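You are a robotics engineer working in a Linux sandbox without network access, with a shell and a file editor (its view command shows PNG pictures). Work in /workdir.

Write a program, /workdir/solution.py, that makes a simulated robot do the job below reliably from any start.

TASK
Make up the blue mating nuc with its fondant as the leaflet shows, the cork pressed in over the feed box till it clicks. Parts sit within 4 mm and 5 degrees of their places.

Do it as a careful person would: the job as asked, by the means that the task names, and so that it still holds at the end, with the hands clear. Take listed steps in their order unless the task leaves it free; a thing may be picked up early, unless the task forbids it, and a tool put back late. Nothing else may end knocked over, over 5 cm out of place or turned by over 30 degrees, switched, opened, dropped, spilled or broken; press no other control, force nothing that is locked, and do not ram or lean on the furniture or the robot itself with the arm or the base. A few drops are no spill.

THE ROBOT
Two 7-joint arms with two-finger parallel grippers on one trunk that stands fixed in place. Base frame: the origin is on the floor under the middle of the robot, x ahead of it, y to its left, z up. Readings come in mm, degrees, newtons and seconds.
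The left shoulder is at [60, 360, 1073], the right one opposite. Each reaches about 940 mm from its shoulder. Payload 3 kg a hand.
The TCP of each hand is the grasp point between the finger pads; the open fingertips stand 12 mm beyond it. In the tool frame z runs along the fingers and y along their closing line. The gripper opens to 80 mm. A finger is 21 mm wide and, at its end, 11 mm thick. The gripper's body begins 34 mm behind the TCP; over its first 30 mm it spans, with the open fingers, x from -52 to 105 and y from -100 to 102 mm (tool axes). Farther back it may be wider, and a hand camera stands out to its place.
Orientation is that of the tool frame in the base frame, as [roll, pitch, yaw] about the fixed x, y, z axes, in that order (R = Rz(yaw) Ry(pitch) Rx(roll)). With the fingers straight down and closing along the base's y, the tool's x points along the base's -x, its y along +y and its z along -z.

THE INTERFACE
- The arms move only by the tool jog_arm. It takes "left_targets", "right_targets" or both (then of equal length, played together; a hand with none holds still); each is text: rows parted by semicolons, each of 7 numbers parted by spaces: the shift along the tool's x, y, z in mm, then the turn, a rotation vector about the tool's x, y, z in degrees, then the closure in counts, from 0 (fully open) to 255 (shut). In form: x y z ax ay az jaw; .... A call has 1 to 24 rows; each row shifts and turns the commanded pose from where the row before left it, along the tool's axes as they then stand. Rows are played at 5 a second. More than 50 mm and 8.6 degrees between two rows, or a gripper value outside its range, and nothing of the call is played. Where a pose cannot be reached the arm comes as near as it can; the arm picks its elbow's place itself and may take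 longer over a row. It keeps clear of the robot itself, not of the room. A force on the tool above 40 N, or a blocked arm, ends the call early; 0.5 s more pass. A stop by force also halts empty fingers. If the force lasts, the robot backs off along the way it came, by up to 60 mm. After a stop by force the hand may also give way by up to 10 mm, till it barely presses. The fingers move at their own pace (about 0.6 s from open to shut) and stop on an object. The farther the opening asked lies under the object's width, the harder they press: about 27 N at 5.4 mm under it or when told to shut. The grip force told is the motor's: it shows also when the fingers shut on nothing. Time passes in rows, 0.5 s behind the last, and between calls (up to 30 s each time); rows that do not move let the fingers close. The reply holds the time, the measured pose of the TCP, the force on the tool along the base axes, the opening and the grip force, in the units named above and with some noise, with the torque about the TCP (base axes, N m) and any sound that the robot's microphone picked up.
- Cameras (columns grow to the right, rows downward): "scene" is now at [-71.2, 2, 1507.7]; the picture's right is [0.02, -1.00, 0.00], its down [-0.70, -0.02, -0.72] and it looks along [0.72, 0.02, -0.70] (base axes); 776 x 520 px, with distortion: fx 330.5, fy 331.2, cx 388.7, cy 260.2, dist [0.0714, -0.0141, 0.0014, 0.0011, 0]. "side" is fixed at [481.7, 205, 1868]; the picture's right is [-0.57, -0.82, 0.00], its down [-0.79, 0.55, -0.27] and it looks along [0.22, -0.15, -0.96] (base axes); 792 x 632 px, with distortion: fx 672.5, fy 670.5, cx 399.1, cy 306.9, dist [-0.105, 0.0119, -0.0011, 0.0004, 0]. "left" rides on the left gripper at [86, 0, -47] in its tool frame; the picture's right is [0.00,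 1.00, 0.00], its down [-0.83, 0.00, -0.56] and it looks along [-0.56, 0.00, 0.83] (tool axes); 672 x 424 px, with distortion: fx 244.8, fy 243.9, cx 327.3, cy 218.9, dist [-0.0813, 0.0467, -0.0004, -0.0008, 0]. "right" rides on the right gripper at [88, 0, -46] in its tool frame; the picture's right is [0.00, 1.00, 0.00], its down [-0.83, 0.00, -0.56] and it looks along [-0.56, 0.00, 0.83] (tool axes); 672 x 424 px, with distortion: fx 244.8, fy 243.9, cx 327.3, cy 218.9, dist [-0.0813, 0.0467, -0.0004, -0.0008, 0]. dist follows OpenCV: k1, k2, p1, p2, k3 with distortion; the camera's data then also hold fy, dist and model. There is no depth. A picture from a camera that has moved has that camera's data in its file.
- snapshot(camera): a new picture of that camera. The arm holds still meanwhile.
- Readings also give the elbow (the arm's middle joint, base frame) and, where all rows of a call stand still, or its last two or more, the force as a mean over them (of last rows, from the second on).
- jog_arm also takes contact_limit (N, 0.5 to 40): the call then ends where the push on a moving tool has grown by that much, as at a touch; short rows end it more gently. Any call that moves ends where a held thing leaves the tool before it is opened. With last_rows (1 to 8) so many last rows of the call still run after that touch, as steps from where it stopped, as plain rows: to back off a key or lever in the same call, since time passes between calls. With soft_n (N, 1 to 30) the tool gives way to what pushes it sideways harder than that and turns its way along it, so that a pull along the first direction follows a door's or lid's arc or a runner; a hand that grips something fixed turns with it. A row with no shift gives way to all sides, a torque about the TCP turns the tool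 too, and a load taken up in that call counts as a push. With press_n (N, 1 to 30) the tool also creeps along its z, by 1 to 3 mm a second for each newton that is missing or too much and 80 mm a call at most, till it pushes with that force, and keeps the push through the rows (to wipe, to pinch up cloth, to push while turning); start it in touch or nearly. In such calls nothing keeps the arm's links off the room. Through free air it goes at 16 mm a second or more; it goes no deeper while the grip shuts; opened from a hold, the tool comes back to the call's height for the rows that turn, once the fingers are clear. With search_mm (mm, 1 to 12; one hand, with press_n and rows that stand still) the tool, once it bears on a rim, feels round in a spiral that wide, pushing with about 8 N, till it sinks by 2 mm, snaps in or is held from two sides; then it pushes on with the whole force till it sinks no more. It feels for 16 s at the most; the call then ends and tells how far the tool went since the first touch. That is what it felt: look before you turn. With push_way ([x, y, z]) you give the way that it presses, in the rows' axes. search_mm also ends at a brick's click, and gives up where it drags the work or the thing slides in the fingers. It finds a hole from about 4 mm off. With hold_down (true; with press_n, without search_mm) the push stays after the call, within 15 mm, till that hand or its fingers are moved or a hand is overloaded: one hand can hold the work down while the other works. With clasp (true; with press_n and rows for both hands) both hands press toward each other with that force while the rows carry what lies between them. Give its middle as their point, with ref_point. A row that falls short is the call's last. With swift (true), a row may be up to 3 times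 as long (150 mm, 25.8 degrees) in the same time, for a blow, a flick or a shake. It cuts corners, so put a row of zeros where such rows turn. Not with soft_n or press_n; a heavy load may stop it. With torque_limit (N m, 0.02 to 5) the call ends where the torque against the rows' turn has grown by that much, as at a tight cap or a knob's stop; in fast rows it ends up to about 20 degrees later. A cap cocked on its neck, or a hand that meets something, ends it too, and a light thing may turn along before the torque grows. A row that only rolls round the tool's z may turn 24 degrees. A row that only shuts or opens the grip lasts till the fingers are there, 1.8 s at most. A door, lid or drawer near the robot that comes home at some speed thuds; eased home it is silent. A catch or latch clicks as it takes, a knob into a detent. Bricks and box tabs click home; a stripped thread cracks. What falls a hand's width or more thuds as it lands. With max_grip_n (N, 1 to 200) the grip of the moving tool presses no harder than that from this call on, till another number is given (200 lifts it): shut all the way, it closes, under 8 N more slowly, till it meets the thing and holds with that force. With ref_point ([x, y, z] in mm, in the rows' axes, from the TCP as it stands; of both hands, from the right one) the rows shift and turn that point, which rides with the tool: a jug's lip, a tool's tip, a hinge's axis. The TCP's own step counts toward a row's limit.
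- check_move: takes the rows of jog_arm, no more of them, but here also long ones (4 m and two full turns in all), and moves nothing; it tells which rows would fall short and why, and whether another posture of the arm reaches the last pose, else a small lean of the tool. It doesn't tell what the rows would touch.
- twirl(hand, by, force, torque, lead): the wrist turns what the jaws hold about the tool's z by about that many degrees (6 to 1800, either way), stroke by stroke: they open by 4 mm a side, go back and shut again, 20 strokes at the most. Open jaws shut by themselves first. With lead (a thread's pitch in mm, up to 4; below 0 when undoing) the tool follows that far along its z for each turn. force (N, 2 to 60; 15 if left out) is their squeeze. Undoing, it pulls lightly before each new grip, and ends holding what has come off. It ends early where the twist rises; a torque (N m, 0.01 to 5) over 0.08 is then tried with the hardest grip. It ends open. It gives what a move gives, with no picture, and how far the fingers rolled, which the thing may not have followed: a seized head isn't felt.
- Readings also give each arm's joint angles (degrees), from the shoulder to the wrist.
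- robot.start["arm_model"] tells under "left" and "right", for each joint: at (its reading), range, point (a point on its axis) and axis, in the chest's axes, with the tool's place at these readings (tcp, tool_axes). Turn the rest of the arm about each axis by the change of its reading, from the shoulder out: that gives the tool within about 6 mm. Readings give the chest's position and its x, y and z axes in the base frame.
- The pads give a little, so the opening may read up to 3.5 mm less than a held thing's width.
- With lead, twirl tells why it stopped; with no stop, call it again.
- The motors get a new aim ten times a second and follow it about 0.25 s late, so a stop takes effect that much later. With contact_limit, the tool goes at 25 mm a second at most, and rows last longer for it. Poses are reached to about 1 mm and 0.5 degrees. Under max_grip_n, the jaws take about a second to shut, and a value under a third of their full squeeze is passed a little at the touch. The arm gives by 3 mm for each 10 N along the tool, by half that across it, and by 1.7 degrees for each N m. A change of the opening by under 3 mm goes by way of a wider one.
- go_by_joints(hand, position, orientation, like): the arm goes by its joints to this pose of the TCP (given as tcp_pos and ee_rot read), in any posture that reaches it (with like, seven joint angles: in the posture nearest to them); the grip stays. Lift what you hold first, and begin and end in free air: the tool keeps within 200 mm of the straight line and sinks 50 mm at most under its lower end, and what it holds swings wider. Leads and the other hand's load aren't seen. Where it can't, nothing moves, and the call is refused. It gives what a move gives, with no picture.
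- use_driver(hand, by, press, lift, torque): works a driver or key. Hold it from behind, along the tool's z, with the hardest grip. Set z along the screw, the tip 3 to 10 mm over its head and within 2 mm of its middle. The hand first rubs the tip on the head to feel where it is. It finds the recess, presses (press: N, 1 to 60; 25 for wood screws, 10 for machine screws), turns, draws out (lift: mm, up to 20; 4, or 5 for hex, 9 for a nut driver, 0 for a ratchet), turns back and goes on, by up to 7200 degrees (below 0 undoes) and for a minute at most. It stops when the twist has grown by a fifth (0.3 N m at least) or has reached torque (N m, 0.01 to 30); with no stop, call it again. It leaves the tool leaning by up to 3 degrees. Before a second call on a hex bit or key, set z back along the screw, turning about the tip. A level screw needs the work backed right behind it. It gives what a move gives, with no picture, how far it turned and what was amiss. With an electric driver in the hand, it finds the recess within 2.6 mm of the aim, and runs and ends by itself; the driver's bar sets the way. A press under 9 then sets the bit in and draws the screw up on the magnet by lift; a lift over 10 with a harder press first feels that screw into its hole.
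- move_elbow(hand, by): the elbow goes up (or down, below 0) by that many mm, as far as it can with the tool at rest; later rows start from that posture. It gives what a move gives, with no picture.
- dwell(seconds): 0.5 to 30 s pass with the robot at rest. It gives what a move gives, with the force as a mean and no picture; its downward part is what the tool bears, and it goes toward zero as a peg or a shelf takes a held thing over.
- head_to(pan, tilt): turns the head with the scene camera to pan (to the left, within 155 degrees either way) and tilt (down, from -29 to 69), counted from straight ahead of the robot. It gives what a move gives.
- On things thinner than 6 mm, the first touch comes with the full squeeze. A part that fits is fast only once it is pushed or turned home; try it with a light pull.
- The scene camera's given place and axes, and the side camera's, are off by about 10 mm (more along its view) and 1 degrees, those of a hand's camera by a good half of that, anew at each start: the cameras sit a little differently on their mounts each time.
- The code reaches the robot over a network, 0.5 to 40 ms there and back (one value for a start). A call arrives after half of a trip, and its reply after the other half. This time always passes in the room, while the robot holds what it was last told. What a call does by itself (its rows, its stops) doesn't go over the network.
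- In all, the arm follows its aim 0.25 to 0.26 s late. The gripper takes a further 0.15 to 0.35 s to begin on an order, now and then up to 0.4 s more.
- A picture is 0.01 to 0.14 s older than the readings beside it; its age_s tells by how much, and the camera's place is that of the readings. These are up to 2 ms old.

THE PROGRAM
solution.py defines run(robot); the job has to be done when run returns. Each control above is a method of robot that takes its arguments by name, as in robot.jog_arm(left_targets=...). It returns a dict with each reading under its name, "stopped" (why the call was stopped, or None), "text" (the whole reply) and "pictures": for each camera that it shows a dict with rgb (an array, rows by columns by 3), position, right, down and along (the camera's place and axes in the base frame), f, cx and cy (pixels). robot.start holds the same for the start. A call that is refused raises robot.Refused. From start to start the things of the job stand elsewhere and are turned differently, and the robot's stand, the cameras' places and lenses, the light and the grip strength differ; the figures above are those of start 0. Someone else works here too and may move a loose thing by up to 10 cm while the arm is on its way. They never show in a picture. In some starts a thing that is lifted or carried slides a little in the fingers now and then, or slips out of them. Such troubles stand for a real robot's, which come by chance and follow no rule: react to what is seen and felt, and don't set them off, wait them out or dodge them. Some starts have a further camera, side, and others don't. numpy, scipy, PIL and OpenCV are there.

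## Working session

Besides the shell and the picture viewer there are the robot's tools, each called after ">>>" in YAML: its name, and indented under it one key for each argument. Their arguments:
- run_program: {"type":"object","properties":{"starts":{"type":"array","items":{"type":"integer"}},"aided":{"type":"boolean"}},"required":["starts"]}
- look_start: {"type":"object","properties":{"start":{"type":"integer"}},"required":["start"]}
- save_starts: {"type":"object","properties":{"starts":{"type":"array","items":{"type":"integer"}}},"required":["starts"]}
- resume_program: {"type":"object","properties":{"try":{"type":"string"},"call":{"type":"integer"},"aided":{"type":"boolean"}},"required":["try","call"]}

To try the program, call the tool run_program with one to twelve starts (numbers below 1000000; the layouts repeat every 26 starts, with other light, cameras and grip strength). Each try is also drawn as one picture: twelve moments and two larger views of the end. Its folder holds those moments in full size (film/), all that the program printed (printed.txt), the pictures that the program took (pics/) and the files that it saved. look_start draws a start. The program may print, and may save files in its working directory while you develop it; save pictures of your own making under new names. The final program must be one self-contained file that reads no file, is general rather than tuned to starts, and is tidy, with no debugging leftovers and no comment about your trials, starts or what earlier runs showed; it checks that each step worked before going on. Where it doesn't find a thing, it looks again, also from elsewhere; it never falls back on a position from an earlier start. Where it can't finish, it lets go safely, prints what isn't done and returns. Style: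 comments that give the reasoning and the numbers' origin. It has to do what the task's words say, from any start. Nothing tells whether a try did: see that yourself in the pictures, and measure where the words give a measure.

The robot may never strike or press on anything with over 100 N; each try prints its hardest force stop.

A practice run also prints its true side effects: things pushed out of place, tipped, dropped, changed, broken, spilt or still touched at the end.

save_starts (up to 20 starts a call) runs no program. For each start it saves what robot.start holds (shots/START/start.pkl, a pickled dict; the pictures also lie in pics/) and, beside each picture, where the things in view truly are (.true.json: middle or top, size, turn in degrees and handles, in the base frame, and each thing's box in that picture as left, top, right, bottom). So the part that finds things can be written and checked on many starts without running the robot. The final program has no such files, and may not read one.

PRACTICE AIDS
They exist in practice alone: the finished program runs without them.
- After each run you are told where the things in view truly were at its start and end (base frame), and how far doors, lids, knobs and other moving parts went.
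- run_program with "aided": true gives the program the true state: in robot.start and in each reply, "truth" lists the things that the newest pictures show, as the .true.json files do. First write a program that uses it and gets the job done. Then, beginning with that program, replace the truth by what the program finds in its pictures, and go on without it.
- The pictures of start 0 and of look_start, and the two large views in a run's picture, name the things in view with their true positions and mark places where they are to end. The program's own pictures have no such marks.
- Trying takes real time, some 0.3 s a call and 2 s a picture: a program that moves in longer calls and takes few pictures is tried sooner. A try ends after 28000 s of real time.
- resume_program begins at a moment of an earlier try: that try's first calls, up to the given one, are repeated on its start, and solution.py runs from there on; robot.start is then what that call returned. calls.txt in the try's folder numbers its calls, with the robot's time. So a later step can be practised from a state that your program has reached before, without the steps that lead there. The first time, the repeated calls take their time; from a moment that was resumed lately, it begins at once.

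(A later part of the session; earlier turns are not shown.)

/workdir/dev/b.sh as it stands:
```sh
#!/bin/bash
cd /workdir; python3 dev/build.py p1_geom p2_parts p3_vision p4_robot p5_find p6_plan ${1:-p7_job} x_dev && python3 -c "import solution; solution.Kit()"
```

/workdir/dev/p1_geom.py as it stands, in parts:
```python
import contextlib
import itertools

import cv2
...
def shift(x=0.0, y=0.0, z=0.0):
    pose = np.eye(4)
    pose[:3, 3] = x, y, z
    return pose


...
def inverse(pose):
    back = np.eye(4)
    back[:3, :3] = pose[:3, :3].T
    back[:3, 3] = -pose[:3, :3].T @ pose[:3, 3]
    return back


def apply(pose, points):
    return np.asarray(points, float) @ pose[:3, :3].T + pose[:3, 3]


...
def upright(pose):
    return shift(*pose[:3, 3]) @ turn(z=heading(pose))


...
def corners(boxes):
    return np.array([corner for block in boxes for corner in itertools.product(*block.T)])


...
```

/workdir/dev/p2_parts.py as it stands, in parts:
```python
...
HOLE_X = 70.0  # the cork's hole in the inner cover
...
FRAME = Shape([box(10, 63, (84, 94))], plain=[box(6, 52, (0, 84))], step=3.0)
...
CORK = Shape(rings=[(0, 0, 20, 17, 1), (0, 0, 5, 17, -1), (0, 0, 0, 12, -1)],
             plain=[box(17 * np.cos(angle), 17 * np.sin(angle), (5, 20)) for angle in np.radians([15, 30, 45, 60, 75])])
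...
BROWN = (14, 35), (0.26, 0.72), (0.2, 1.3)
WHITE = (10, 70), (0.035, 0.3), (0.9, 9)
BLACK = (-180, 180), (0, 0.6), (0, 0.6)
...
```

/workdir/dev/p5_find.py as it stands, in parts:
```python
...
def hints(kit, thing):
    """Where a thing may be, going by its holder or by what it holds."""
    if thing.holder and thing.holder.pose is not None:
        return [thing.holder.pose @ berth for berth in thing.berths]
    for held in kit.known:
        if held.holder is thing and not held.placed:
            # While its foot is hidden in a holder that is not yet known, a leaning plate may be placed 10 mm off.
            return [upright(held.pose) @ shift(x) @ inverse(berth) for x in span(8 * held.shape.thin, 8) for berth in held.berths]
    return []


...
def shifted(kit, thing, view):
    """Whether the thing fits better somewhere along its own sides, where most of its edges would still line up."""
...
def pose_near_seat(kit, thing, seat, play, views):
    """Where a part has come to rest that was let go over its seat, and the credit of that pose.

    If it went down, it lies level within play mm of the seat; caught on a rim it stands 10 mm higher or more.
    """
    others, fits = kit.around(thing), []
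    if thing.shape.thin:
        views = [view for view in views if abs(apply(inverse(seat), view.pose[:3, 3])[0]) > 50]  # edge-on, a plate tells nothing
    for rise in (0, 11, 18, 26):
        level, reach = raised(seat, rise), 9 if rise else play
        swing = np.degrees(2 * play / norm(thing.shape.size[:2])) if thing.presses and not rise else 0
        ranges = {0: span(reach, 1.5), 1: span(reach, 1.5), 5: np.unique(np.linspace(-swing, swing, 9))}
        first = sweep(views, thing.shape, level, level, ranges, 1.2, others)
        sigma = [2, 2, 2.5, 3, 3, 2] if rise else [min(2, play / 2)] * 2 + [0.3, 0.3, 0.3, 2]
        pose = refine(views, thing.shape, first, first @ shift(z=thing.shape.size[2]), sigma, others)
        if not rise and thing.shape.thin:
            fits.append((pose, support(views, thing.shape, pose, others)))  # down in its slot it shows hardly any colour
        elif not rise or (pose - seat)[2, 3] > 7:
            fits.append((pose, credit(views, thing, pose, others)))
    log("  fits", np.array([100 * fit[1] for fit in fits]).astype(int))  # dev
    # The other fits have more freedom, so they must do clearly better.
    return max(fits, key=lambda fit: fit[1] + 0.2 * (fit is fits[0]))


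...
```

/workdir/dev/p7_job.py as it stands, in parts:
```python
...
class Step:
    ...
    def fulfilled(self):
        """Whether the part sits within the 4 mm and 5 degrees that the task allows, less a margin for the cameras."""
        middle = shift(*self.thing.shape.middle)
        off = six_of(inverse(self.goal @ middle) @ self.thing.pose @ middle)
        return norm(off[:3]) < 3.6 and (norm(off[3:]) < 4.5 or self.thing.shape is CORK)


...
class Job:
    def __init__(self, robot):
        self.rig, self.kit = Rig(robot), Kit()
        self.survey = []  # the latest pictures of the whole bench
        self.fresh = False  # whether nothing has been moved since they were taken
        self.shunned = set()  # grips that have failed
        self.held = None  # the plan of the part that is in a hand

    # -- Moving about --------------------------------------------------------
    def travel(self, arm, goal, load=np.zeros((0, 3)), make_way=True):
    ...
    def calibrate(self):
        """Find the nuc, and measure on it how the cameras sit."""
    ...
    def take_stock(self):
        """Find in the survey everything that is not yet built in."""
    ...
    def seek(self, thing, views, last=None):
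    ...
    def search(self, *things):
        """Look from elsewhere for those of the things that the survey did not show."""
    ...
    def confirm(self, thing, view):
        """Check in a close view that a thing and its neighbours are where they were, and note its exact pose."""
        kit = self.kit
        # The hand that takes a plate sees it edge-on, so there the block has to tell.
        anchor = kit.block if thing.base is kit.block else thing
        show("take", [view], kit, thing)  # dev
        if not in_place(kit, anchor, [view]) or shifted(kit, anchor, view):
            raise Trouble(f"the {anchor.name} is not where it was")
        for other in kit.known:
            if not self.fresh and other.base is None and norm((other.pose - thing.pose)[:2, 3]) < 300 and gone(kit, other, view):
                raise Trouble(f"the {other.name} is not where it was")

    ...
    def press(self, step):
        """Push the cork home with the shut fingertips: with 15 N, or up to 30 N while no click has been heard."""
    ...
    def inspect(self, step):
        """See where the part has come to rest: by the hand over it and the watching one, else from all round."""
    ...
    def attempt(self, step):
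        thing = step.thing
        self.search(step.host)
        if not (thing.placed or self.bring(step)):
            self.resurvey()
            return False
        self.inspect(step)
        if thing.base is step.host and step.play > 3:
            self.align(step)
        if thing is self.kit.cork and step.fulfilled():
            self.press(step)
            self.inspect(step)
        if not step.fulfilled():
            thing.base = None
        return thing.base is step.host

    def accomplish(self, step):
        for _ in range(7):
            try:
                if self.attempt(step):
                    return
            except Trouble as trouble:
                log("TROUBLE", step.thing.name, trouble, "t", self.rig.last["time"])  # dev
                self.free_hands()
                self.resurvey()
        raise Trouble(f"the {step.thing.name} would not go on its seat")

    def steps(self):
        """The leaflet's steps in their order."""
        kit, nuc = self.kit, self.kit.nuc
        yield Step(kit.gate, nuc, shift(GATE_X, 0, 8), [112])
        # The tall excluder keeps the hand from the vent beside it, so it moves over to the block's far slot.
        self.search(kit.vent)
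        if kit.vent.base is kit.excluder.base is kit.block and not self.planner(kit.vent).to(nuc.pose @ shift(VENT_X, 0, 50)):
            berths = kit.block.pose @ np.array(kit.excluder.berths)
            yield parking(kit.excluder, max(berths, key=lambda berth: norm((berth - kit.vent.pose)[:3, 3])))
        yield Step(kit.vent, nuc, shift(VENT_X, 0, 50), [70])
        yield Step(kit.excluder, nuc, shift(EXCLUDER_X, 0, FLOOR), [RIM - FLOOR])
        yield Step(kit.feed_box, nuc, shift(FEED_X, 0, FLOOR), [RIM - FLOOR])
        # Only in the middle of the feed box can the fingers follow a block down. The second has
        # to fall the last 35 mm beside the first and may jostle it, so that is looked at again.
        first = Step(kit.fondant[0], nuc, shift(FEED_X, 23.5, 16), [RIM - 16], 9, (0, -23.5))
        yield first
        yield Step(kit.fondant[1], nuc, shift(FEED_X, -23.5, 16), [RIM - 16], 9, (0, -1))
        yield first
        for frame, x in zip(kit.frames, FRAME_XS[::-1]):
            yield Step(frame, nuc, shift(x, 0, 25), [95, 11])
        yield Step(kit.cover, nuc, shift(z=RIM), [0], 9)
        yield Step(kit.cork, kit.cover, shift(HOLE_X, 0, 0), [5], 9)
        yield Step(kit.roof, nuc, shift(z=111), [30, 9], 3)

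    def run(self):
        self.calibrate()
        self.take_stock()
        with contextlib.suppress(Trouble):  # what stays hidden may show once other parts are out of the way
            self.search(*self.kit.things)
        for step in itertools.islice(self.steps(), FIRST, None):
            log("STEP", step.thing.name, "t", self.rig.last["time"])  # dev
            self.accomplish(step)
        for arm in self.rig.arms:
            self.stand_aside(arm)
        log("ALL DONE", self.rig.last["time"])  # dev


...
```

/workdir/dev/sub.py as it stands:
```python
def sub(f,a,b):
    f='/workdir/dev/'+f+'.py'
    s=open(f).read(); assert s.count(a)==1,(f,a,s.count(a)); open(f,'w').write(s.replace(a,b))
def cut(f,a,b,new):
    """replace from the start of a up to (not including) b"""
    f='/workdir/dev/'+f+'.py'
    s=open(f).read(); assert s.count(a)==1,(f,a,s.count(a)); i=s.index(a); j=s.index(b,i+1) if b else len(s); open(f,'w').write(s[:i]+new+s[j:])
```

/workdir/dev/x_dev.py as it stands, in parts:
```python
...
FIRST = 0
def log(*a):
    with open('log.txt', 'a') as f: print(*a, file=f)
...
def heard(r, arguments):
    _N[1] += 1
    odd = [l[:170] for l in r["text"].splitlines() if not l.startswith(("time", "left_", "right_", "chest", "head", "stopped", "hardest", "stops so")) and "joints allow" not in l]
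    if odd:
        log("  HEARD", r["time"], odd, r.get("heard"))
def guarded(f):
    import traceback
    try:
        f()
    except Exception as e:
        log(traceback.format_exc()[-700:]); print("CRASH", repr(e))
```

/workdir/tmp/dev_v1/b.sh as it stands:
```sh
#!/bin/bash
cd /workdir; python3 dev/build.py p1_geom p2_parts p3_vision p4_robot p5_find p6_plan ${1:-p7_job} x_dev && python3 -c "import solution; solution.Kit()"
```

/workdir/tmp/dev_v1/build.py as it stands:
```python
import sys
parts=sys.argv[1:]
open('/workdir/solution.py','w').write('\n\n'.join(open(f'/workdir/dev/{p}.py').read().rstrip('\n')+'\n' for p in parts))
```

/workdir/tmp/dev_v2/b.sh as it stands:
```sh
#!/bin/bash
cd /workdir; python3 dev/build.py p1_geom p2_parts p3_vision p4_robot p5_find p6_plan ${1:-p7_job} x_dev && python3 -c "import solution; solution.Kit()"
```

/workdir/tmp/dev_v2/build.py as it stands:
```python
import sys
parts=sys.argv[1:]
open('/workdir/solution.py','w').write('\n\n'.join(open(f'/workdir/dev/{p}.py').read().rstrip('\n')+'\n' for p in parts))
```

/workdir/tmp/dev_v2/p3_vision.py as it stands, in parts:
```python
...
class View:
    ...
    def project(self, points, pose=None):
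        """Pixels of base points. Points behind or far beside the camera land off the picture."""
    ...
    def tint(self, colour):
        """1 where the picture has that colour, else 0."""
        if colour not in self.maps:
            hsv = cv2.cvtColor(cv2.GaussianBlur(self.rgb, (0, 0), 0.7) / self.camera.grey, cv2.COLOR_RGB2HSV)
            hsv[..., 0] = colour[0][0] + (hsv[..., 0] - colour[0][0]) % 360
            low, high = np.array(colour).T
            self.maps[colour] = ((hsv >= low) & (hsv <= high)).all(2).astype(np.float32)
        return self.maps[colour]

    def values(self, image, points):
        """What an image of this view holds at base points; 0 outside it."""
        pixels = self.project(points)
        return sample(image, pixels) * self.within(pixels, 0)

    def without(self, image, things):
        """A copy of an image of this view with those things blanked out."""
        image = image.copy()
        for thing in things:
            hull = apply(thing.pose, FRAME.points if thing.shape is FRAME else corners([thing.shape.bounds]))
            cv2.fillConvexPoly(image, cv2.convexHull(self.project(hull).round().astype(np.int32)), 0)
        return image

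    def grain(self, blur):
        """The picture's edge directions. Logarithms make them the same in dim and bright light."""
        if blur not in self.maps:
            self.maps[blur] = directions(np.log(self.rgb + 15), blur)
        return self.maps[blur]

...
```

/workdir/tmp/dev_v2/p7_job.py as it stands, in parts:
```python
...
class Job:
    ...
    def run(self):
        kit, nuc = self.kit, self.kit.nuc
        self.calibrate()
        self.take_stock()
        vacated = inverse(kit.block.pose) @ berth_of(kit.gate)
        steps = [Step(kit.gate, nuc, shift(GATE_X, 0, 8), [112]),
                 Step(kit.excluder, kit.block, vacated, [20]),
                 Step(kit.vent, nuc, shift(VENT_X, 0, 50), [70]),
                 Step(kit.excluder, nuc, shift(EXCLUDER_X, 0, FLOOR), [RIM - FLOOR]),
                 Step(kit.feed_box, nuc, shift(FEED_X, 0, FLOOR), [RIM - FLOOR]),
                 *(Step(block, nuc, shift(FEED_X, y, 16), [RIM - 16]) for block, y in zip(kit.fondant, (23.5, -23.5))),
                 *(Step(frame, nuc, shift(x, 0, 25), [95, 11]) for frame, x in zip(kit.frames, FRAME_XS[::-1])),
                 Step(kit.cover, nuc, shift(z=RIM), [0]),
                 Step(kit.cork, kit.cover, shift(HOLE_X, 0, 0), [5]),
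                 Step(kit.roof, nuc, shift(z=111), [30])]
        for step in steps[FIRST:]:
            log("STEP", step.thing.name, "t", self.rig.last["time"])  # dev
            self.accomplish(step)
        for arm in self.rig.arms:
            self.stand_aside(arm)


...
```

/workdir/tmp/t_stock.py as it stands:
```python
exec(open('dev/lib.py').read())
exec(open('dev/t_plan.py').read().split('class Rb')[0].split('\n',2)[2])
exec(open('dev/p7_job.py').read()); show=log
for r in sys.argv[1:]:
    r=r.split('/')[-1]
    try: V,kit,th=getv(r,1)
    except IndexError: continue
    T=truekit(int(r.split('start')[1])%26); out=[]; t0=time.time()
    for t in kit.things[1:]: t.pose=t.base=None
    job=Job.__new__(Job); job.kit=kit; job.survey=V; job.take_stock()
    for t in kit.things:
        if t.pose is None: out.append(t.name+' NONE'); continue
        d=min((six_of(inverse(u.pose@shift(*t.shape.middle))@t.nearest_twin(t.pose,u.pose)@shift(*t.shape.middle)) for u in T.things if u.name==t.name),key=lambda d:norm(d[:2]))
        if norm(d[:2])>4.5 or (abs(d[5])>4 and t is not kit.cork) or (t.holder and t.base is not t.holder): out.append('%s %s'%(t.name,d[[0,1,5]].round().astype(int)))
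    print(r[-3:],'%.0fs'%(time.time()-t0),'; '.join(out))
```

View /workdir/tmp/a.png

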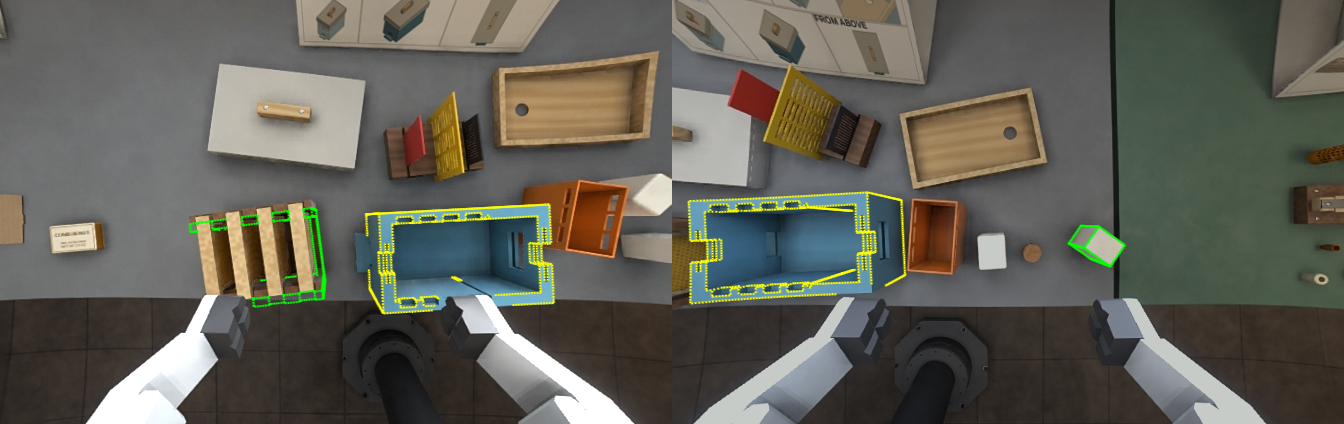

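```bash
cd /workdir && export OMP_NUM_THREADS=1 && python3 - <<'EOF'
exec(open('/workdir/dev/sub.py').read())
cut('p5_find','''            # While its foot is hidden''','    return []','''            # Before its holder is known, a plate may be placed 10 mm off across its slot, and a frame along its bar.
            doubt = np.eye(3)[0 if held.shape.thin else 1]
            return [upright(held.pose) @ shift(*off * doubt) @ inverse(berth) for off in (0, 8, -8) for berth in held.berths]
''')
sub('p2_parts','''WHITE = (10, 70), (0.035, 0.3), (0.9, 9)''','''WHITE = (10, 70), (0.035, 0.3), (0.9, 9), (-180, 180), (0, 0.08), (1.7, 9)  # creamy, or neutral where it glares''')
cut('p3_vision','''            hsv[..., 0] = colour[0][0]''','''        return self.maps[colour]''','''            self.maps[colour] = np.zeros(hsv.shape[:2], np.float32)
            for low, high in np.reshape(colour, (-1, 3, 2)).transpose(0, 2, 1):
                hsv[..., 0] = low[0] + (hsv[..., 0] - low[0]) % 360
                self.maps[colour][((hsv >= low) & (hsv <= high)).all(2)] = 1
''')
cut('p3_vision','''    def without''','''    def grain''','''    def without(self, image, things):
        """A copy of an image of this view with those things and the hand's own fingers blanked out."""
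        image, (hand, boxes) = image.copy(), self.screens[0]
        hulls = [apply(thing.pose, FRAME.points if thing.shape is FRAME else corners([thing.shape.bounds])) for thing in things]
        for hull in hulls + [apply(hand, corners([finger])) for finger in boxes[:8]]:
            cv2.fillConvexPoly(image, cv2.convexHull(self.project(hull).round().astype(np.int32)), 0)
        return image

''')
sub('p7_job','''shifted(kit, anchor, view):
''','''shifted(kit, anchor, view):
            self.seek(anchor, [view])  # a close view may tell more than the next survey
''')
EOF
dev/b.sh; (python3 tmp/t_stock.py runs/014* runs/018_start11[3-5] > tmp/o1 &  python3 tmp/t_stock.py runs/018_start11[67] runs/020* > tmp/o2; wait); cat tmp/o1 tmp/o2 | grep -v "s $"
```

```text
127 25s comb frame NONE
```

```bash
cd /workdir && export OMP_NUM_THREADS=1 && python3 - <<'EOF'
exec(open('/workdir/dev/sub.py').read())
sub('p5_find','''    for rise in (0, 11, 18, 26):''','''    for rise in (0, 5) if thing.shape is CORK else (0, 11, 18, 26):''')
sub('p5_find','''        elif not rise or (pose - seat)[2, 3] > 7:''','''        elif not rise or (pose - seat)[2, 3] > min(7, rise - 1):''')
sub('p5_find','''caught on a rim it stands 10 mm higher or more.''','''caught on a rim it stands clearly higher.''')
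sub('p7_job','''shift(HOLE_X, 0, 0), [5], 9)''','''shift(HOLE_X, 0, 0), [5])''')
cut('p7_job','''        if thing is self.kit.cork and step.fulfilled():''','''    def accomplish''','''        if thing is self.kit.cork and thing.placed:
            self.press(step)
            self.inspect(step)
        return thing.base is step.host

''')
cut('p7_job','''    def run(self):''',None,'''    def build(self):
        self.calibrate()
        self.take_stock()
        with contextlib.suppress(Trouble):  # what stays hidden may show once other parts are out of the way
            self.search(*self.kit.things)
        for step in itertools.islice(self.steps(), FIRST, None):
            log("STEP", step.thing.name, "t", self.rig.last["time"])  # dev
            self.accomplish(step)
            self.doubts.pop(step.thing, None)
            if step.thing.placed and not step.fulfilled():
                self.doubts[step.thing] = f"The {step.thing.name} may sit more than 4 mm or 5 degrees from its place."
            elif step.thing is self.kit.cork and not self.rig.clicks:
                self.doubts[step.thing] = "The cork was pressed in, but no click was heard."

    def run(self):
        faults = Trouble, self.rig.robot.Refused
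        try:
            self.build()
        except faults as fault:
            print(f"Stopped: {fault}.")
        for tidy in (self.free_hands, *(functools.partial(self.stand_aside, arm) for arm in self.rig.arms)):
            with contextlib.suppress(*faults):
                tidy()
        undone = [thing.name for thing in self.kit.things if thing.grips and not thing.placed]
        print(f"Not in place: {', '.join(undone)}." if undone else "The nuc is made up.", *self.doubts.values())


def run(robot):
    guarded(Job(robot).run)  # dev
''')
sub('p7_job','''        self.held = None  # the plan of the part that is in a hand
''','''        self.held = None  # the plan of the part that is in a hand
        self.doubts = {}  # what to report about parts that are in place but perhaps not quite right
''')
sub('p1_geom','import itertools\n','import functools\nimport itertools\n')
EOF
dev/b.sh
```

```text
(no output)
```

>>> run_program:
  starts: [130,131,132,133,134,135,136,137,138,140,141,142]

```text
start 130: the program ran to its end; ended at 229 s after 105 calls; force stops 0; side effects: none; picture: runs/021_start130/film.png
truly, at the start (base frame, mm): mating nuc middle [648.0, 25.0, 800.0], turned -92.0 degrees; comb frame middle [653.0, 388.0, 811.0], turned -87.0 degrees; comb frame middle [655.0, 343.0, 811.0], turned -87.0 degrees; comb frame middle [657.0, 298.0, 811.0], turned -87.0 degrees; comb frame middle [660.0, 253.0, 811.0], turned -87.0 degrees; entrance gate middle [815.0, 87.0, 801.0], turned -80.0 degrees; queen excluder middle [825.0, 33.0, 799.0], turned -80.0 degrees; vent screen middle [834.0, -22.0, 780.0], turned -80.0 degrees; feed box middle [609.0, -191.0, 790.0], turned -92.0 degrees; fondant block middle [618.0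, -368.0, 783.0], turned -164.0 degrees; fondant block middle [645.0, -286.0, 783.0], turned -120.0 degrees; inner cover middle [868.0, -251.0, 750.0], turned 96.0 degrees; nuc roof middle [858.0, 320.0, 769.0], turned 87.0 degrees; cork middle [703.0, -150.0, 750.0], turned -82.0 degrees; frame stand middle [656.0, 320.0, 796.0], turned -87.0 degrees
truly, at the end (base frame, mm): mating nuc middle [648.0, 25.0, 800.0], turned -92.0 degrees; comb frame middle [653.0, 388.0, 811.0], turned -87.0 degrees; comb frame middle [655.0, 343.0, 811.0], turned -87.0 degrees; comb frame middle [657.0, 298.0, 811.0], turned -87.0 degrees; comb frame middle [660.0, 253.0, 811.0], turned -87.0 degrees; entrance gate middle [651.0, 127.0, 803.0], turned 89.0 degrees; queen excluder middle [818.0, 82.0, 799.0], turned -80.0 degrees; vent screen middle [834.0, -22.0, 780.0], turned -80.0 degrees; feed box middle [609.0, -191.0, 790.0], turned -92.0 degrees; fondant block middle [618.0, -368.0, 783.0], turned -164.0 degrees; fondant block middle [645.0, -286.0, 783.0], turned -120.0 degrees; inner cover middle [868.0, -251.0, 750.0], turned 96.0 degrees; nuc roof middle [858.0, 320.0, 769.0], turned 87.0 degrees; cork middle [703.0, -150.0, 750.0], turned -82.0 degrees; comb honey pack middle [655.0, 720.0, 749.0], turned -85.0 degrees; brown gift box right inner wall middle [690.0, 853.0, 741.0], turned to -0.0 degrees (shut 90.0, open 0.0)
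truly, parts that move: brown gift box right inner wall turns from 90 (shut) to 0 (open) degrees: -0 at the start, -0 to -0 on the way, -0 at the end
Stopped: the vent screen would not go on its seat.
Not in place: roof, inner cover, comb frame, comb frame, comb frame, comb frame, feed box, queen excluder, vent screen, fondant block, fondant block, cork.

start 131: the program ran to its end; ended at 684 s after 396 calls; force stops 0; side effects: none; picture: runs/021_start131/film.png
truly, at the start (base frame, mm): mating nuc middle [644.0, 18.0, 800.0], turned -99.0 degrees; comb frame middle [630.0, 403.0, 811.0], turned -83.0 degrees; comb frame middle [635.0, 358.0, 811.0], turned -83.0 degrees; comb frame middle [641.0, 314.0, 811.0], turned -83.0 degrees; comb frame middle [647.0, 269.0, 811.0], turned -83.0 degrees; entrance gate middle [828.0, 118.0, 801.0], turned -87.0 degrees; queen excluder middle [830.0, 63.0, 799.0], turned -87.0 degrees; vent screen middle [833.0, 8.0, 780.0], turned -87.0 degrees; feed box middle [716.0, -277.0, 790.0], turned 15.0 degrees; fondant block middle [774.0, -409.0, 783.0], turned -121.0 degrees; fondant block middle [704.0, -171.0, 783.0], turned 179.0 degrees; inner cover middle [889.0, -185.0, 750.0], turned -84.0 degrees; nuc roof middle [860.0, 364.0, 769.0], turned -75.0 degrees; cork middle [609.0, -236.0, 750.0], turned -169.0 degrees; frame stand middle [638.0, 336.0, 796.0], turned -83.0 degrees
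truly, at the end (base frame, mm): mating nuc middle [644.0, 18.0, 800.0], turned -99.0 degrees; comb frame middle [650.0, 60.0, 812.0], turned -99.0 degrees; comb frame middle [656.0, 92.0, 812.0], turned 81.0 degrees; comb frame middle [641.0, -6.0, 812.0], turned 81.0 degrees; comb frame middle [645.0, 28.0, 812.0], turned -99.0 degrees; entrance gate middle [661.0, 119.0, 803.0], turned 81.0 degrees; queen excluder middle [637.0, -25.0, 805.0], turned 82.0 degrees; vent screen middle [626.0, -107.0, 824.0], turned -99.0 degrees; feed box middle [632.0, -63.0, 802.0], turned 81.0 degrees; fondant block middle [607.0, -60.0, 799.0], turned -98.0 degrees; fondant block middle [655.0, -66.0, 799.0], turned 82.0 degrees; inner cover middle [642.0, 7.0, 870.0], turned -99.0 degrees; nuc roof middle [643.0, 6.0, 880.0], turned -99.0 degrees; cork middle [632.0, -62.0, 869.0], turned -48.0 degrees; comb honey pack middle [655.0, 720.0, 749.0], turned -85.0 degrees; brown gift box right inner wall middle [690.0, 853.0, 741.0], turned to -0.0 degrees (shut 90.0, open 0.0)
truly, parts that move: brown gift box right inner wall turns from 90 (shut) to 0 (open) degrees: -0 at the start, -0 to -0 on the way, -0 at the end
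The nuc is made up.

start 132: the program ran to its end; ended at 630 s after 381 calls; force stops 0; side effects: none; picture: runs/021_start132/film.png
truly, at the start (base frame, mm): mating nuc middle [645.0, -66.0, 800.0], turned -92.0 degrees; comb frame middle [649.0, 288.0, 811.0], turned -91.0 degrees; comb frame middle [648.0, 243.0, 811.0], turned -91.0 degrees; comb frame middle [647.0, 198.0, 811.0], turned -91.0 degrees; comb frame middle [646.0, 153.0, 811.0], turned -91.0 degrees; entrance gate middle [839.0, -8.0, 801.0], turned -62.0 degrees; queen excluder middle [865.0, -56.0, 799.0], turned -62.0 degrees; vent screen middle [891.0, -106.0, 780.0], turned -62.0 degrees; feed box middle [648.0, -268.0, 790.0], turned -75.0 degrees; fondant block middle [623.0, -356.0, 783.0], turned 179.0 degrees; fondant block middle [642.0, -445.0, 783.0], turned -180.0 degrees; inner cover middle [840.0, -372.0, 750.0], turned -99.0 degrees; nuc roof middle [822.0, 296.0, 769.0], turned 93.0 degrees; cork middle [593.0, -512.0, 750.0], turned -120.0 degrees; frame stand middle [647.0, 221.0, 796.0], turned -91.0 degrees
truly, at the end (base frame, mm): mating nuc middle [645.0, -66.0, 800.0], turned -92.0 degrees; comb frame middle [645.0, -57.0, 812.0], turned -92.0 degrees; comb frame middle [644.0, -89.0, 812.0], turned 88.0 degrees; comb frame middle [647.0, -24.0, 812.0], turned 88.0 degrees; comb frame middle [649.0, 9.0, 812.0], turned -92.0 degrees; entrance gate middle [649.0, 35.0, 803.0], turned -92.0 degrees; queen excluder middle [643.0, -110.0, 805.0], turned -92.0 degrees; vent screen middle [641.0, -192.0, 824.0], turned 88.0 degrees; feed box middle [642.0, -147.0, 802.0], turned -91.0 degrees; fondant block middle [666.0, -147.0, 799.0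], turned -92.0 degrees; fondant block middle [619.0, -145.0, 799.0], turned -92.0 degrees; inner cover middle [644.0, -78.0, 870.0], turned -92.0 degrees; nuc roof middle [644.0, -78.0, 880.0], turned 88.0 degrees; cork middle [642.0, -148.0, 869.0], turned 98.0 degrees; comb honey pack middle [655.0, 620.0, 749.0], turned -85.0 degrees; brown gift box right inner wall middle [690.0, 753.0, 741.0], turned to -0.0 degrees (shut 90.0, open 0.0)
truly, parts that move: brown gift box right inner wall turns from 90 (shut) to 0 (open) degrees: -0 at the start, -0 to -0 on the way, -0 at the end
The nuc is made up.

start 133: the program ran to its end; ended at 625 s after 354 calls; force stops 0; side effects: none; picture: runs/021_start133/film.png
truly, at the start (base frame, mm): mating nuc middle [676.0, -74.0, 800.0], turned -94.0 degrees; comb frame middle [642.0, 325.0, 811.0], turned -83.0 degrees; comb frame middle [648.0, 280.0, 811.0], turned -83.0 degrees; comb frame middle [653.0, 236.0, 811.0], turned -83.0 degrees; comb frame middle [659.0, 191.0, 811.0], turned -83.0 degrees; entrance gate middle [837.0, 24.0, 801.0], turned -90.0 degrees; queen excluder middle [836.0, -31.0, 799.0], turned -90.0 degrees; vent screen middle [836.0, -87.0, 780.0], turned -90.0 degrees; feed box middle [629.0, -281.0, 790.0], turned 96.0 degrees; fondant block middle [595.0, -371.0, 783.0], turned -24.0 degrees; fondant block middle [629.0, -546.0, 783.0], turned -45.0 degrees; inner cover middle [843.0, -437.0, 750.0], turned -4.0 degrees; nuc roof middle [829.0, 291.0, 769.0], turned 89.0 degrees; cork middle [605.0, -455.0, 750.0], turned 57.0 degrees; frame stand middle [651.0, 258.0, 796.0], turned -83.0 degrees; slotted block middle [836.0, -33.0, 753.0], turned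 -90.0 degrees
truly, at the end (base frame, mm): mating nuc middle [676.0, -74.0, 800.0], turned -94.0 degrees; comb frame middle [679.0, -32.0, 812.0], turned -94.0 degrees; comb frame middle [676.0, -65.0, 812.0], turned -94.0 degrees; comb frame middle [675.0, -98.0, 812.0], turned 86.0 degrees; comb frame middle [682.0, 1.0, 812.0], turned 86.0 degrees; entrance gate middle [683.0, 28.0, 803.0], turned -94.0 degrees; queen excluder middle [672.0, -118.0, 805.0], turned -94.0 degrees; vent screen middle [666.0, -199.0, 824.0], turned -94.0 degrees; feed box middle [671.0, -156.0, 802.0], turned -94.0 degrees; fondant block middle [646.0, -153.0, 799.0], turned -94.0 degrees; fondant block middle [693.0, -156.0, 799.0], turned 86.0 degrees; inner cover middle [675.0, -86.0, 870.0], turned -94.0 degrees; nuc roof middle [675.0, -86.0, 880.0], turned 86.0 degrees; cork middle [670.0, -155.0, 869.0], turned 23.0 degrees; comb honey pack middle [655.0, 620.0, 749.0], turned -85.0 degrees; brown gift box right inner wall middle [690.0, 753.0, 741.0], turned to -0.0 degrees (shut 90.0, open 0.0)
truly, parts that move: brown gift box right inner wall turns from 90 (shut) to 0 (open) degrees: -0 at the start, -0 to -0 on the way, -0 at the end
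The nuc is made up.

start 134: the program ran to its end; ended at 808 s after 506 calls; force stops 0; side effects: none; picture: runs/021_start134/film.png
truly, at the start (base frame, mm): mating nuc middle [636.0, 104.0, 800.0], turned -87.0 degrees; comb frame middle [634.0, 461.0, 811.0], turned -82.0 degrees; comb frame middle [640.0, 416.0, 811.0], turned -82.0 degrees; comb frame middle [646.0, 372.0, 811.0], turned -82.0 degrees; comb frame middle [652.0, 327.0, 811.0], turned -82.0 degrees; entrance gate middle [813.0, 153.0, 801.0], turned -83.0 degrees; queen excluder middle [819.0, 98.0, 799.0], turned -83.0 degrees; vent screen middle [826.0, 43.0, 780.0], turned -83.0 degrees; feed box middle [693.0, -112.0, 790.0], turned 81.0 degrees; fondant block middle [644.0, -288.0, 783.0], turned -85.0 degrees; fondant block middle [730.0, -208.0, 783.0], turned -39.0 degrees; inner cover middle [902.0, -148.0, 750.0], turned 92.0 degrees; nuc roof middle [875.0, 364.0, 769.0], turned -97.0 degrees; cork middle [752.0, -308.0, 750.0], turned -99.0 degrees; frame stand middle [643.0, 394.0, 796.0], turned -82.0 degrees
truly, at the end (base frame, mm): mating nuc middle [636.0, 104.0, 800.0], turned -87.0 degrees; comb frame middle [638.0, 80.0, 812.0], turned -87.0 degrees; comb frame middle [634.0, 113.0, 812.0], turned -87.0 degrees; comb frame middle [631.0, 179.0, 812.0], turned 93.0 degrees; comb frame middle [634.0, 147.0, 812.0], turned 93.0 degrees; entrance gate middle [631.0, 207.0, 803.0], turned -87.0 degrees; queen excluder middle [639.0, 60.0, 805.0], turned -87.0 degrees; vent screen middle [642.0, -22.0, 824.0], turned -87.0 degrees; feed box middle [640.0, 23.0, 802.0], turned 93.0 degrees; fondant block middle [663.0, 23.0, 799.0], turned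 -87.0 degrees; fondant block middle [615.0, 21.0, 799.0], turned 93.0 degrees; inner cover middle [637.0, 93.0, 870.0], turned -87.0 degrees; nuc roof middle [637.0, 93.0, 880.0], turned -87.0 degrees; cork middle [641.0, 23.0, 869.0], turned -133.0 degrees; comb honey pack middle [655.0, 770.0, 749.0], turned -85.0 degrees; frame stand middle [643.0, 394.0, 796.0], turned -82.0 degrees
The nuc is made up.

start 135: the program ran to its end; ended at 658 s after 387 calls; force stops 0; side effects: none; picture: runs/021_start135/film.png
truly, at the start (base frame, mm): mating nuc middle [638.0, -58.0, 800.0], turned -88.0 degrees; comb frame middle [666.0, 276.0, 811.0], turned -95.0 degrees; comb frame middle [662.0, 231.0, 811.0], turned -95.0 degrees; comb frame middle [658.0, 186.0, 811.0], turned -95.0 degrees; comb frame middle [653.0, 142.0, 811.0], turned -95.0 degrees; entrance gate middle [861.0, -9.0, 801.0], turned -81.0 degrees; queen excluder middle [870.0, -64.0, 799.0], turned -81.0 degrees; vent screen middle [879.0, -119.0, 780.0], turned -81.0 degrees; feed box middle [612.0, -350.0, 790.0], turned 173.0 degrees; fondant block middle [702.0, -247.0, 783.0], turned 72.0 degrees; fondant block middle [654.0, -472.0, 783.0], turned -83.0 degrees; inner cover middle [857.0, -339.0, 750.0], turned -91.0 degrees; nuc roof middle [839.0, 194.0, 769.0], turned -92.0 degrees; cork middle [735.0, -419.0, 750.0], turned 38.0 degrees; frame stand middle [660.0, 209.0, 796.0], turned -95.0 degrees
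truly, at the end (base frame, mm): mating nuc middle [638.0, -58.0, 800.0], turned -88.0 degrees; comb frame middle [639.0, -82.0, 812.0], turned 92.0 degrees; comb frame middle [637.0, -49.0, 812.0], turned 92.0 degrees; comb frame middle [634.0, 16.0, 812.0], turned 92.0 degrees; comb frame middle [637.0, -16.0, 812.0], turned 92.0 degrees; entrance gate middle [635.0, 44.0, 803.0], turned -88.0 degrees; queen excluder middle [641.0, -102.0, 805.0], turned -87.0 degrees; vent screen middle [644.0, -185.0, 824.0], turned -88.0 degrees; feed box middle [642.0, -139.0, 802.0], turned 93.0 degrees; fondant block middle [665.0, -138.0, 799.0], turned 92.0 degrees; fondant block middle [618.0, -140.0, 799.0], turned 92.0 degrees; inner cover middle [639.0, -69.0, 870.0], turned -88.0 degrees; nuc roof middle [640.0, -71.0, 880.0], turned -88.0 degrees; cork middle [642.0, -139.0, 869.0], turned -49.0 degrees; comb honey pack middle [655.0, 620.0, 749.0], turned -85.0 degrees; brown gift box right inner wall middle [690.0, 753.0, 741.0], turned to -0.0 degrees (shut 90.0, open 0.0)
truly, parts that move: brown gift box right inner wall turns from 90 (shut) to 0 (open) degrees: -0 at the start, -0 to -0 on the way, -0 at the end
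The nuc is made up.

start 136: the program ran to its end; ended at 847 s after 489 calls; force stops 0; side effects: none; picture: runs/021_start136/film.png
truly, at the start (base frame, mm): mating nuc middle [632.0, -59.0, 800.0], turned -91.0 degrees; comb frame middle [621.0, 301.0, 811.0], turned -81.0 degrees; comb frame middle [629.0, 257.0, 811.0], turned -81.0 degrees; comb frame middle [636.0, 212.0, 811.0], turned -81.0 degrees; comb frame middle [643.0, 168.0, 811.0], turned -81.0 degrees; entrance gate middle [805.0, -34.0, 801.0], turned -87.0 degrees; queen excluder middle [807.0, -89.0, 799.0], turned -87.0 degrees; vent screen middle [810.0, -145.0, 780.0], turned -87.0 degrees; feed box middle [658.0, -256.0, 790.0], turned -76.0 degrees; fondant block middle [557.0, -288.0, 783.0], turned 89.0 degrees; fondant block middle [709.0, -356.0, 783.0], turned -147.0 degrees; inner cover middle [851.0, -429.0, 750.0], turned 90.0 degrees; nuc roof middle [889.0, 169.0, 769.0], turned 81.0 degrees; cork middle [623.0, -491.0, 750.0], turned 117.0 degrees; frame stand middle [632.0, 235.0, 796.0], turned -81.0 degrees; slotted block middle [807.0, -91.0, 753.0], turned -87.0 degrees
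truly, at the end (base frame, mm): mating nuc middle [632.0, -59.0, 800.0], turned -91.0 degrees; comb frame middle [633.0, -50.0, 812.0], turned -91.0 degrees; comb frame middle [632.0, -83.0, 812.0], turned -91.0 degrees; comb frame middle [633.0, -17.0, 812.0], turned -91.0 degrees; comb frame middle [632.0, 16.0, 812.0], turned -90.0 degrees; entrance gate middle [633.0, 43.0, 803.0], turned -91.0 degrees; queen excluder middle [631.0, -103.0, 805.0], turned 89.0 degrees; vent screen middle [631.0, -185.0, 824.0], turned -90.0 degrees; feed box middle [630.0, -141.0, 802.0], turned -91.0 degrees; fondant block middle [607.0, -139.0, 799.0], turned 89.0 degrees; fondant block middle [655.0, -141.0, 799.0], turned -92.0 degrees; inner cover middle [633.0, -69.0, 870.0], turned -90.0 degrees; nuc roof middle [870.0, 167.0, 769.0], turned 81.0 degrees; cork middle [633.0, -139.0, 869.0], turned -143.0 degrees; comb honey pack middle [655.0, 620.0, 749.0], turned -85.0 degrees; brown gift box right inner wall middle [690.0, 753.0, 741.0], turned to -0.0 degrees (shut 90.0, open 0.0)
truly, parts that move: brown gift box right inner wall turns from 90 (shut) to 0 (open) degrees: -0 at the start, -0 to -0 on the way, -0 at the end
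Stopped: the roof would not go on its seat.
Not in place: roof.

start 137: the program ran to its end; ended at 686 s after 420 calls; force stops 0; side effects: none; picture: runs/021_start137/film.png
truly, at the start (base frame, mm): mating nuc middle [654.0, 39.0, 800.0], turned -92.0 degrees; comb frame middle [668.0, 424.0, 811.0], turned -92.0 degrees; comb frame middle [667.0, 379.0, 811.0], turned -92.0 degrees; comb frame middle [665.0, 334.0, 811.0], turned -92.0 degrees; comb frame middle [663.0, 289.0, 811.0], turned -92.0 degrees; entrance gate middle [834.0, 33.0, 801.0], turned -71.0 degrees; queen excluder middle [852.0, -20.0, 799.0], turned -71.0 degrees; vent screen middle [871.0, -72.0, 780.0], turned -71.0 degrees; feed box middle [628.0, -155.0, 790.0], turned -87.0 degrees; fondant block middle [667.0, -250.0, 783.0], turned -162.0 degrees; fondant block middle [650.0, -325.0, 783.0], turned -70.0 degrees; inner cover middle [839.0, -295.0, 750.0], turned -110.0 degrees; nuc roof middle [855.0, 308.0, 769.0], turned -92.0 degrees; cork middle [632.0, -399.0, 750.0], turned 81.0 degrees; frame stand middle [666.0, 356.0, 796.0], turned -92.0 degrees; slotted block middle [853.0, -21.0, 753.0], turned -71.0 degrees
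truly, at the end (base frame, mm): mating nuc middle [654.0, 39.0, 800.0], turned -93.0 degrees; comb frame middle [655.0, 48.0, 812.0], turned 88.0 degrees; comb frame middle [657.0, 114.0, 812.0], turned -92.0 degrees; comb frame middle [655.0, 82.0, 812.0], turned 87.0 degrees; comb frame middle [653.0, 15.0, 812.0], turned -92.0 degrees; entrance gate middle [658.0, 141.0, 803.0], turned 87.0 degrees; queen excluder middle [653.0, -4.0, 805.0], turned -93.0 degrees; vent screen middle [649.0, -87.0, 824.0], turned 87.0 degrees; feed box middle [651.0, -42.0, 802.0], turned -92.0 degrees; fondant block middle [673.0, -43.0, 799.0], turned -93.0 degrees; fondant block middle [628.0, -42.0, 799.0], turned 87.0 degrees; inner cover middle [654.0, 27.0, 870.0], turned -93.0 degrees; nuc roof middle [654.0, 29.0, 880.0], turned -93.0 degrees; cork middle [650.0, -43.0, 869.0], turned -31.0 degrees; comb honey pack middle [655.0, 720.0, 749.0], turned -85.0 degrees; brown gift box right inner wall middle [690.0, 853.0, 741.0], turned to -0.0 degrees (shut 90.0, open 0.0)
truly, parts that move: brown gift box right inner wall turns from 90 (shut) to 0 (open) degrees: -0 at the start, -0 to -0 on the way, -0 at the end
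The nuc is made up.

start 138: the program ran to its end; ended at 738 s after 405 calls; force stops 0; side effects: none; picture: runs/021_start138/film.png
truly, at the start (base frame, mm): mating nuc middle [658.0, -172.0, 800.0], turned -79.0 degrees; comb frame middle [641.0, 170.0, 811.0], turned -88.0 degrees; comb frame middle [643.0, 125.0, 811.0], turned -88.0 degrees; comb frame middle [644.0, 80.0, 811.0], turned -88.0 degrees; comb frame middle [646.0, 35.0, 811.0], turned -88.0 degrees; entrance gate middle [830.0, -86.0, 801.0], turned -84.0 degrees; queen excluder middle [836.0, -141.0, 799.0], turned -84.0 degrees; vent screen middle [842.0, -196.0, 780.0], turned -84.0 degrees; feed box middle [614.0, -469.0, 790.0], turned 171.0 degrees; fondant block middle [895.0, -285.0, 783.0], turned 68.0 degrees; fondant block middle [597.0, -591.0, 783.0], turned 140.0 degrees; inner cover middle [920.0, -483.0, 750.0], turned 12.0 degrees; nuc roof middle [831.0, 195.0, 769.0], turned 84.0 degrees; cork middle [726.0, -429.0, 750.0], turned 175.0 degrees; frame stand middle [643.0, 103.0, 796.0], turned -88.0 degrees
truly, at the end (base frame, mm): mating nuc middle [659.0, -172.0, 800.0], turned -79.0 degrees; comb frame middle [644.0, -98.0, 812.0], turned 101.0 degrees; comb frame middle [651.0, -130.0, 812.0], turned 101.0 degrees; comb frame middle [658.0, -163.0, 812.0], turned 101.0 degrees; comb frame middle [664.0, -196.0, 812.0], turned 101.0 degrees; entrance gate middle [640.0, -72.0, 803.0], turned 101.0 degrees; queen excluder middle [667.0, -215.0, 805.0], turned 100.0 degrees; vent screen middle [683.0, -295.0, 824.0], turned 101.0 degrees; feed box middle [674.0, -253.0, 802.0], turned 100.0 degrees; fondant block middle [697.0, -247.0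, 799.0], turned 101.0 degrees; fondant block middle [651.0, -255.0, 799.0], turned -79.0 degrees; inner cover middle [661.0, -183.0, 870.0], turned -79.0 degrees; nuc roof middle [661.0, -183.0, 880.0], turned 101.0 degrees; cork middle [674.0, -252.0, 869.0], turned -55.0 degrees; brown gift box right front ear middle [612.0, 724.0, 741.0], turned to -0.0 degrees (shut 90.0, open 0.0); brown gift box right inner wall middle [690.0, 653.0, 741.0], turned to -0.0 degrees (shut 90.0, open 0.0)
truly, parts that move: brown gift box right front ear turns from 90 (shut) to 0 (open) degrees: -0 at the start, -0 to -0 on the way, -0 at the end; brown gift box right inner wall turns from 90 (shut) to 0 (open) degrees: -0 at the start, -0 to -0 on the way, -0 at the end; brown gift box right wall top turns from 90 (shut) to 0 (open) degrees: -0 at the start, -0 to -0 on the way, -0 at the end
The nuc is made up.

start 140: the program ran to its end; ended at 735 s after 452 calls; force stops 0; side effects: none; picture: runs/021_start140/film.png
truly, at the start (base frame, mm): mating nuc middle [655.0, 115.0, 800.0], turned -93.0 degrees; comb frame middle [661.0, 439.0, 811.0], turned -96.0 degrees; comb frame middle [656.0, 394.0, 811.0], turned -96.0 degrees; comb frame middle [651.0, 350.0, 811.0], turned -96.0 degrees; comb frame middle [647.0, 305.0, 811.0], turned -96.0 degrees; entrance gate middle [832.0, 116.0, 801.0], turned -65.0 degrees; queen excluder middle [855.0, 66.0, 799.0], turned -65.0 degrees; vent screen middle [879.0, 16.0, 780.0], turned -65.0 degrees; feed box middle [634.0, -163.0, 790.0], turned -89.0 degrees; fondant block middle [768.0, -366.0, 783.0], turned 121.0 degrees; fondant block middle [591.0, -379.0, 783.0], turned 17.0 degrees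; inner cover middle [814.0, -190.0, 750.0], turned -89.0 degrees; nuc roof middle [847.0, 344.0, 769.0], turned -89.0 degrees; cork middle [636.0, -305.0, 750.0], turned 47.0 degrees; frame stand middle [654.0, 372.0, 796.0], turned -96.0 degrees
truly, at the end (base frame, mm): mating nuc middle [656.0, 116.0, 800.0], turned -93.0 degrees; comb frame middle [657.0, 158.0, 812.0], turned -93.0 degrees; comb frame middle [659.0, 191.0, 812.0], turned -93.0 degrees; comb frame middle [657.0, 124.0, 812.0], turned -93.0 degrees; comb frame middle [656.0, 91.0, 812.0], turned -93.0 degrees; entrance gate middle [662.0, 218.0, 803.0], turned 87.0 degrees; queen excluder middle [654.0, 71.0, 805.0], turned -93.0 degrees; vent screen middle [650.0, -10.0, 824.0], turned -93.0 degrees; feed box middle [652.0, 34.0, 802.0], turned -93.0 degrees; fondant block middle [676.0, 34.0, 799.0], turned -92.0 degrees; fondant block middle [629.0, 35.0, 799.0], turned 87.0 degrees; inner cover middle [657.0, 106.0, 870.0], turned -93.0 degrees; nuc roof middle [657.0, 105.0, 880.0], turned -93.0 degrees; cork middle [653.0, 36.0, 869.0], turned -64.0 degrees; comb honey pack middle [655.0, 770.0, 749.0], turned -85.0 degrees; brown gift box right inner wall middle [690.0, 903.0, 741.0], turned to -0.0 degrees (shut 90.0, open 0.0)
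truly, parts that move: brown gift box right inner wall turns from 90 (shut) to 0 (open) degrees: -0 at the start, -0 to -0 on the way, -0 at the end
The nuc is made up.

start 141: the program ran to its end; ended at 673 s after 399 calls; force stops 0; side effects: none; picture: runs/021_start141/film.png
truly, at the start (base frame, mm): mating nuc middle [629.0, -67.0, 800.0], turned -88.0 degrees; comb frame middle [630.0, 281.0, 811.0], turned -82.0 degrees; comb frame middle [636.0, 236.0, 811.0], turned -82.0 degrees; comb frame middle [643.0, 192.0, 811.0], turned -82.0 degrees; comb frame middle [649.0, 147.0, 811.0], turned -82.0 degrees; entrance gate middle [800.0, -45.0, 801.0], turned -95.0 degrees; queen excluder middle [795.0, -100.0, 799.0], turned -95.0 degrees; vent screen middle [790.0, -155.0, 780.0], turned -95.0 degrees; feed box middle [649.0, -268.0, 790.0], turned -91.0 degrees; fondant block middle [680.0, -360.0, 783.0], turned -28.0 degrees; fondant block middle [571.0, -414.0, 783.0], turned 118.0 degrees; inner cover middle [860.0, -398.0, 750.0], turned 62.0 degrees; nuc roof middle [833.0, 233.0, 769.0], turned -90.0 degrees; cork middle [667.0, -456.0, 750.0], turned 127.0 degrees; frame stand middle [640.0, 214.0, 796.0], turned -82.0 degrees; slotted block middle [795.0, -102.0, 753.0], turned -95.0 degrees
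truly, at the end (base frame, mm): mating nuc middle [629.0, -67.0, 800.0], turned -88.0 degrees; comb frame middle [631.0, -91.0, 812.0], turned 92.0 degrees; comb frame middle [629.0, -59.0, 812.0], turned 92.0 degrees; comb frame middle [627.0, 8.0, 812.0], turned 92.0 degrees; comb frame middle [629.0, -26.0, 812.0], turned 92.0 degrees; entrance gate middle [626.0, 35.0, 803.0], turned 92.0 degrees; queen excluder middle [631.0, -111.0, 805.0], turned -88.0 degrees; vent screen middle [633.0, -193.0, 824.0], turned 92.0 degrees; feed box middle [631.0, -148.0, 802.0], turned -88.0 degrees; fondant block middle [656.0, -148.0, 799.0], turned 92.0 degrees; fondant block middle [610.0, -149.0, 799.0], turned -89.0 degrees; inner cover middle [629.0, -81.0, 870.0], turned -88.0 degrees; nuc roof middle [630.0, -80.0, 880.0], turned -88.0 degrees; cork middle [632.0, -151.0, 869.0], turned -11.0 degrees; comb honey pack middle [655.0, 620.0, 749.0], turned -85.0 degrees; brown gift box right inner wall middle [690.0, 753.0, 741.0], turned to -0.0 degrees (shut 90.0, open 0.0)
truly, parts that move: brown gift box right inner wall turns from 90 (shut) to 0 (open) degrees: -0 at the start, -0 to -0 on the way, -0 at the end
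The nuc is made up.

start 142: the program ran to its end; ended at 618 s after 361 calls; force stops 0; side effects: none; picture: runs/021_start142/film.png
truly, at the start (base frame, mm): mating nuc middle [641.0, 37.0, 800.0], turned -88.0 degrees; comb frame middle [640.0, 366.0, 811.0], turned -87.0 degrees; comb frame middle [643.0, 321.0, 811.0], turned -87.0 degrees; comb frame middle [645.0, 276.0, 811.0], turned -87.0 degrees; comb frame middle [648.0, 231.0, 811.0], turned -87.0 degrees; entrance gate middle [789.0, 95.0, 801.0], turned -84.0 degrees; queen excluder middle [795.0, 40.0, 799.0], turned -84.0 degrees; vent screen middle [800.0, -16.0, 780.0], turned -84.0 degrees; feed box middle [643.0, -172.0, 790.0], turned 77.0 degrees; fondant block middle [623.0, -383.0, 783.0], turned 81.0 degrees; fondant block middle [751.0, -261.0, 783.0], turned 71.0 degrees; inner cover middle [883.0, -213.0, 750.0], turned -93.0 degrees; nuc roof middle [862.0, 323.0, 769.0], turned -92.0 degrees; cork middle [760.0, -132.0, 750.0], turned 39.0 degrees; frame stand middle [644.0, 298.0, 796.0], turned -87.0 degrees
truly, at the end (base frame, mm): mating nuc middle [641.0, 37.0, 800.0], turned -87.0 degrees; comb frame middle [637.0, 112.0, 812.0], turned -87.0 degrees; comb frame middle [638.0, 79.0, 812.0], turned -87.0 degrees; comb frame middle [643.0, 13.0, 812.0], turned 93.0 degrees; comb frame middle [640.0, 45.0, 812.0], turned 92.0 degrees; entrance gate middle [637.0, 139.0, 803.0], turned -87.0 degrees; queen excluder middle [643.0, -7.0, 805.0], turned 93.0 degrees; vent screen middle [647.0, -88.0, 824.0], turned -87.0 degrees; feed box middle [645.0, -45.0, 802.0], turned 93.0 degrees; fondant block middle [668.0, -44.0, 799.0], turned 92.0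 degrees; fondant block middle [621.0, -46.0, 799.0], turned 92.0 degrees; inner cover middle [641.0, 24.0, 870.0], turned -87.0 degrees; nuc roof middle [642.0, 23.0, 880.0], turned -88.0 degrees; cork middle [644.0, -45.0, 869.0], turned 62.0 degrees; comb honey pack middle [655.0, 720.0, 749.0], turned -85.0 degrees; brown gift box right inner wall middle [690.0, 853.0, 741.0], turned to -0.0 degrees (shut 90.0, open 0.0)
truly, parts that move: brown gift box right inner wall turns from 90 (shut) to 0 (open) degrees: -0 at the start, -0 to -0 on the way, -0 at the end
The nuc is made up.
```

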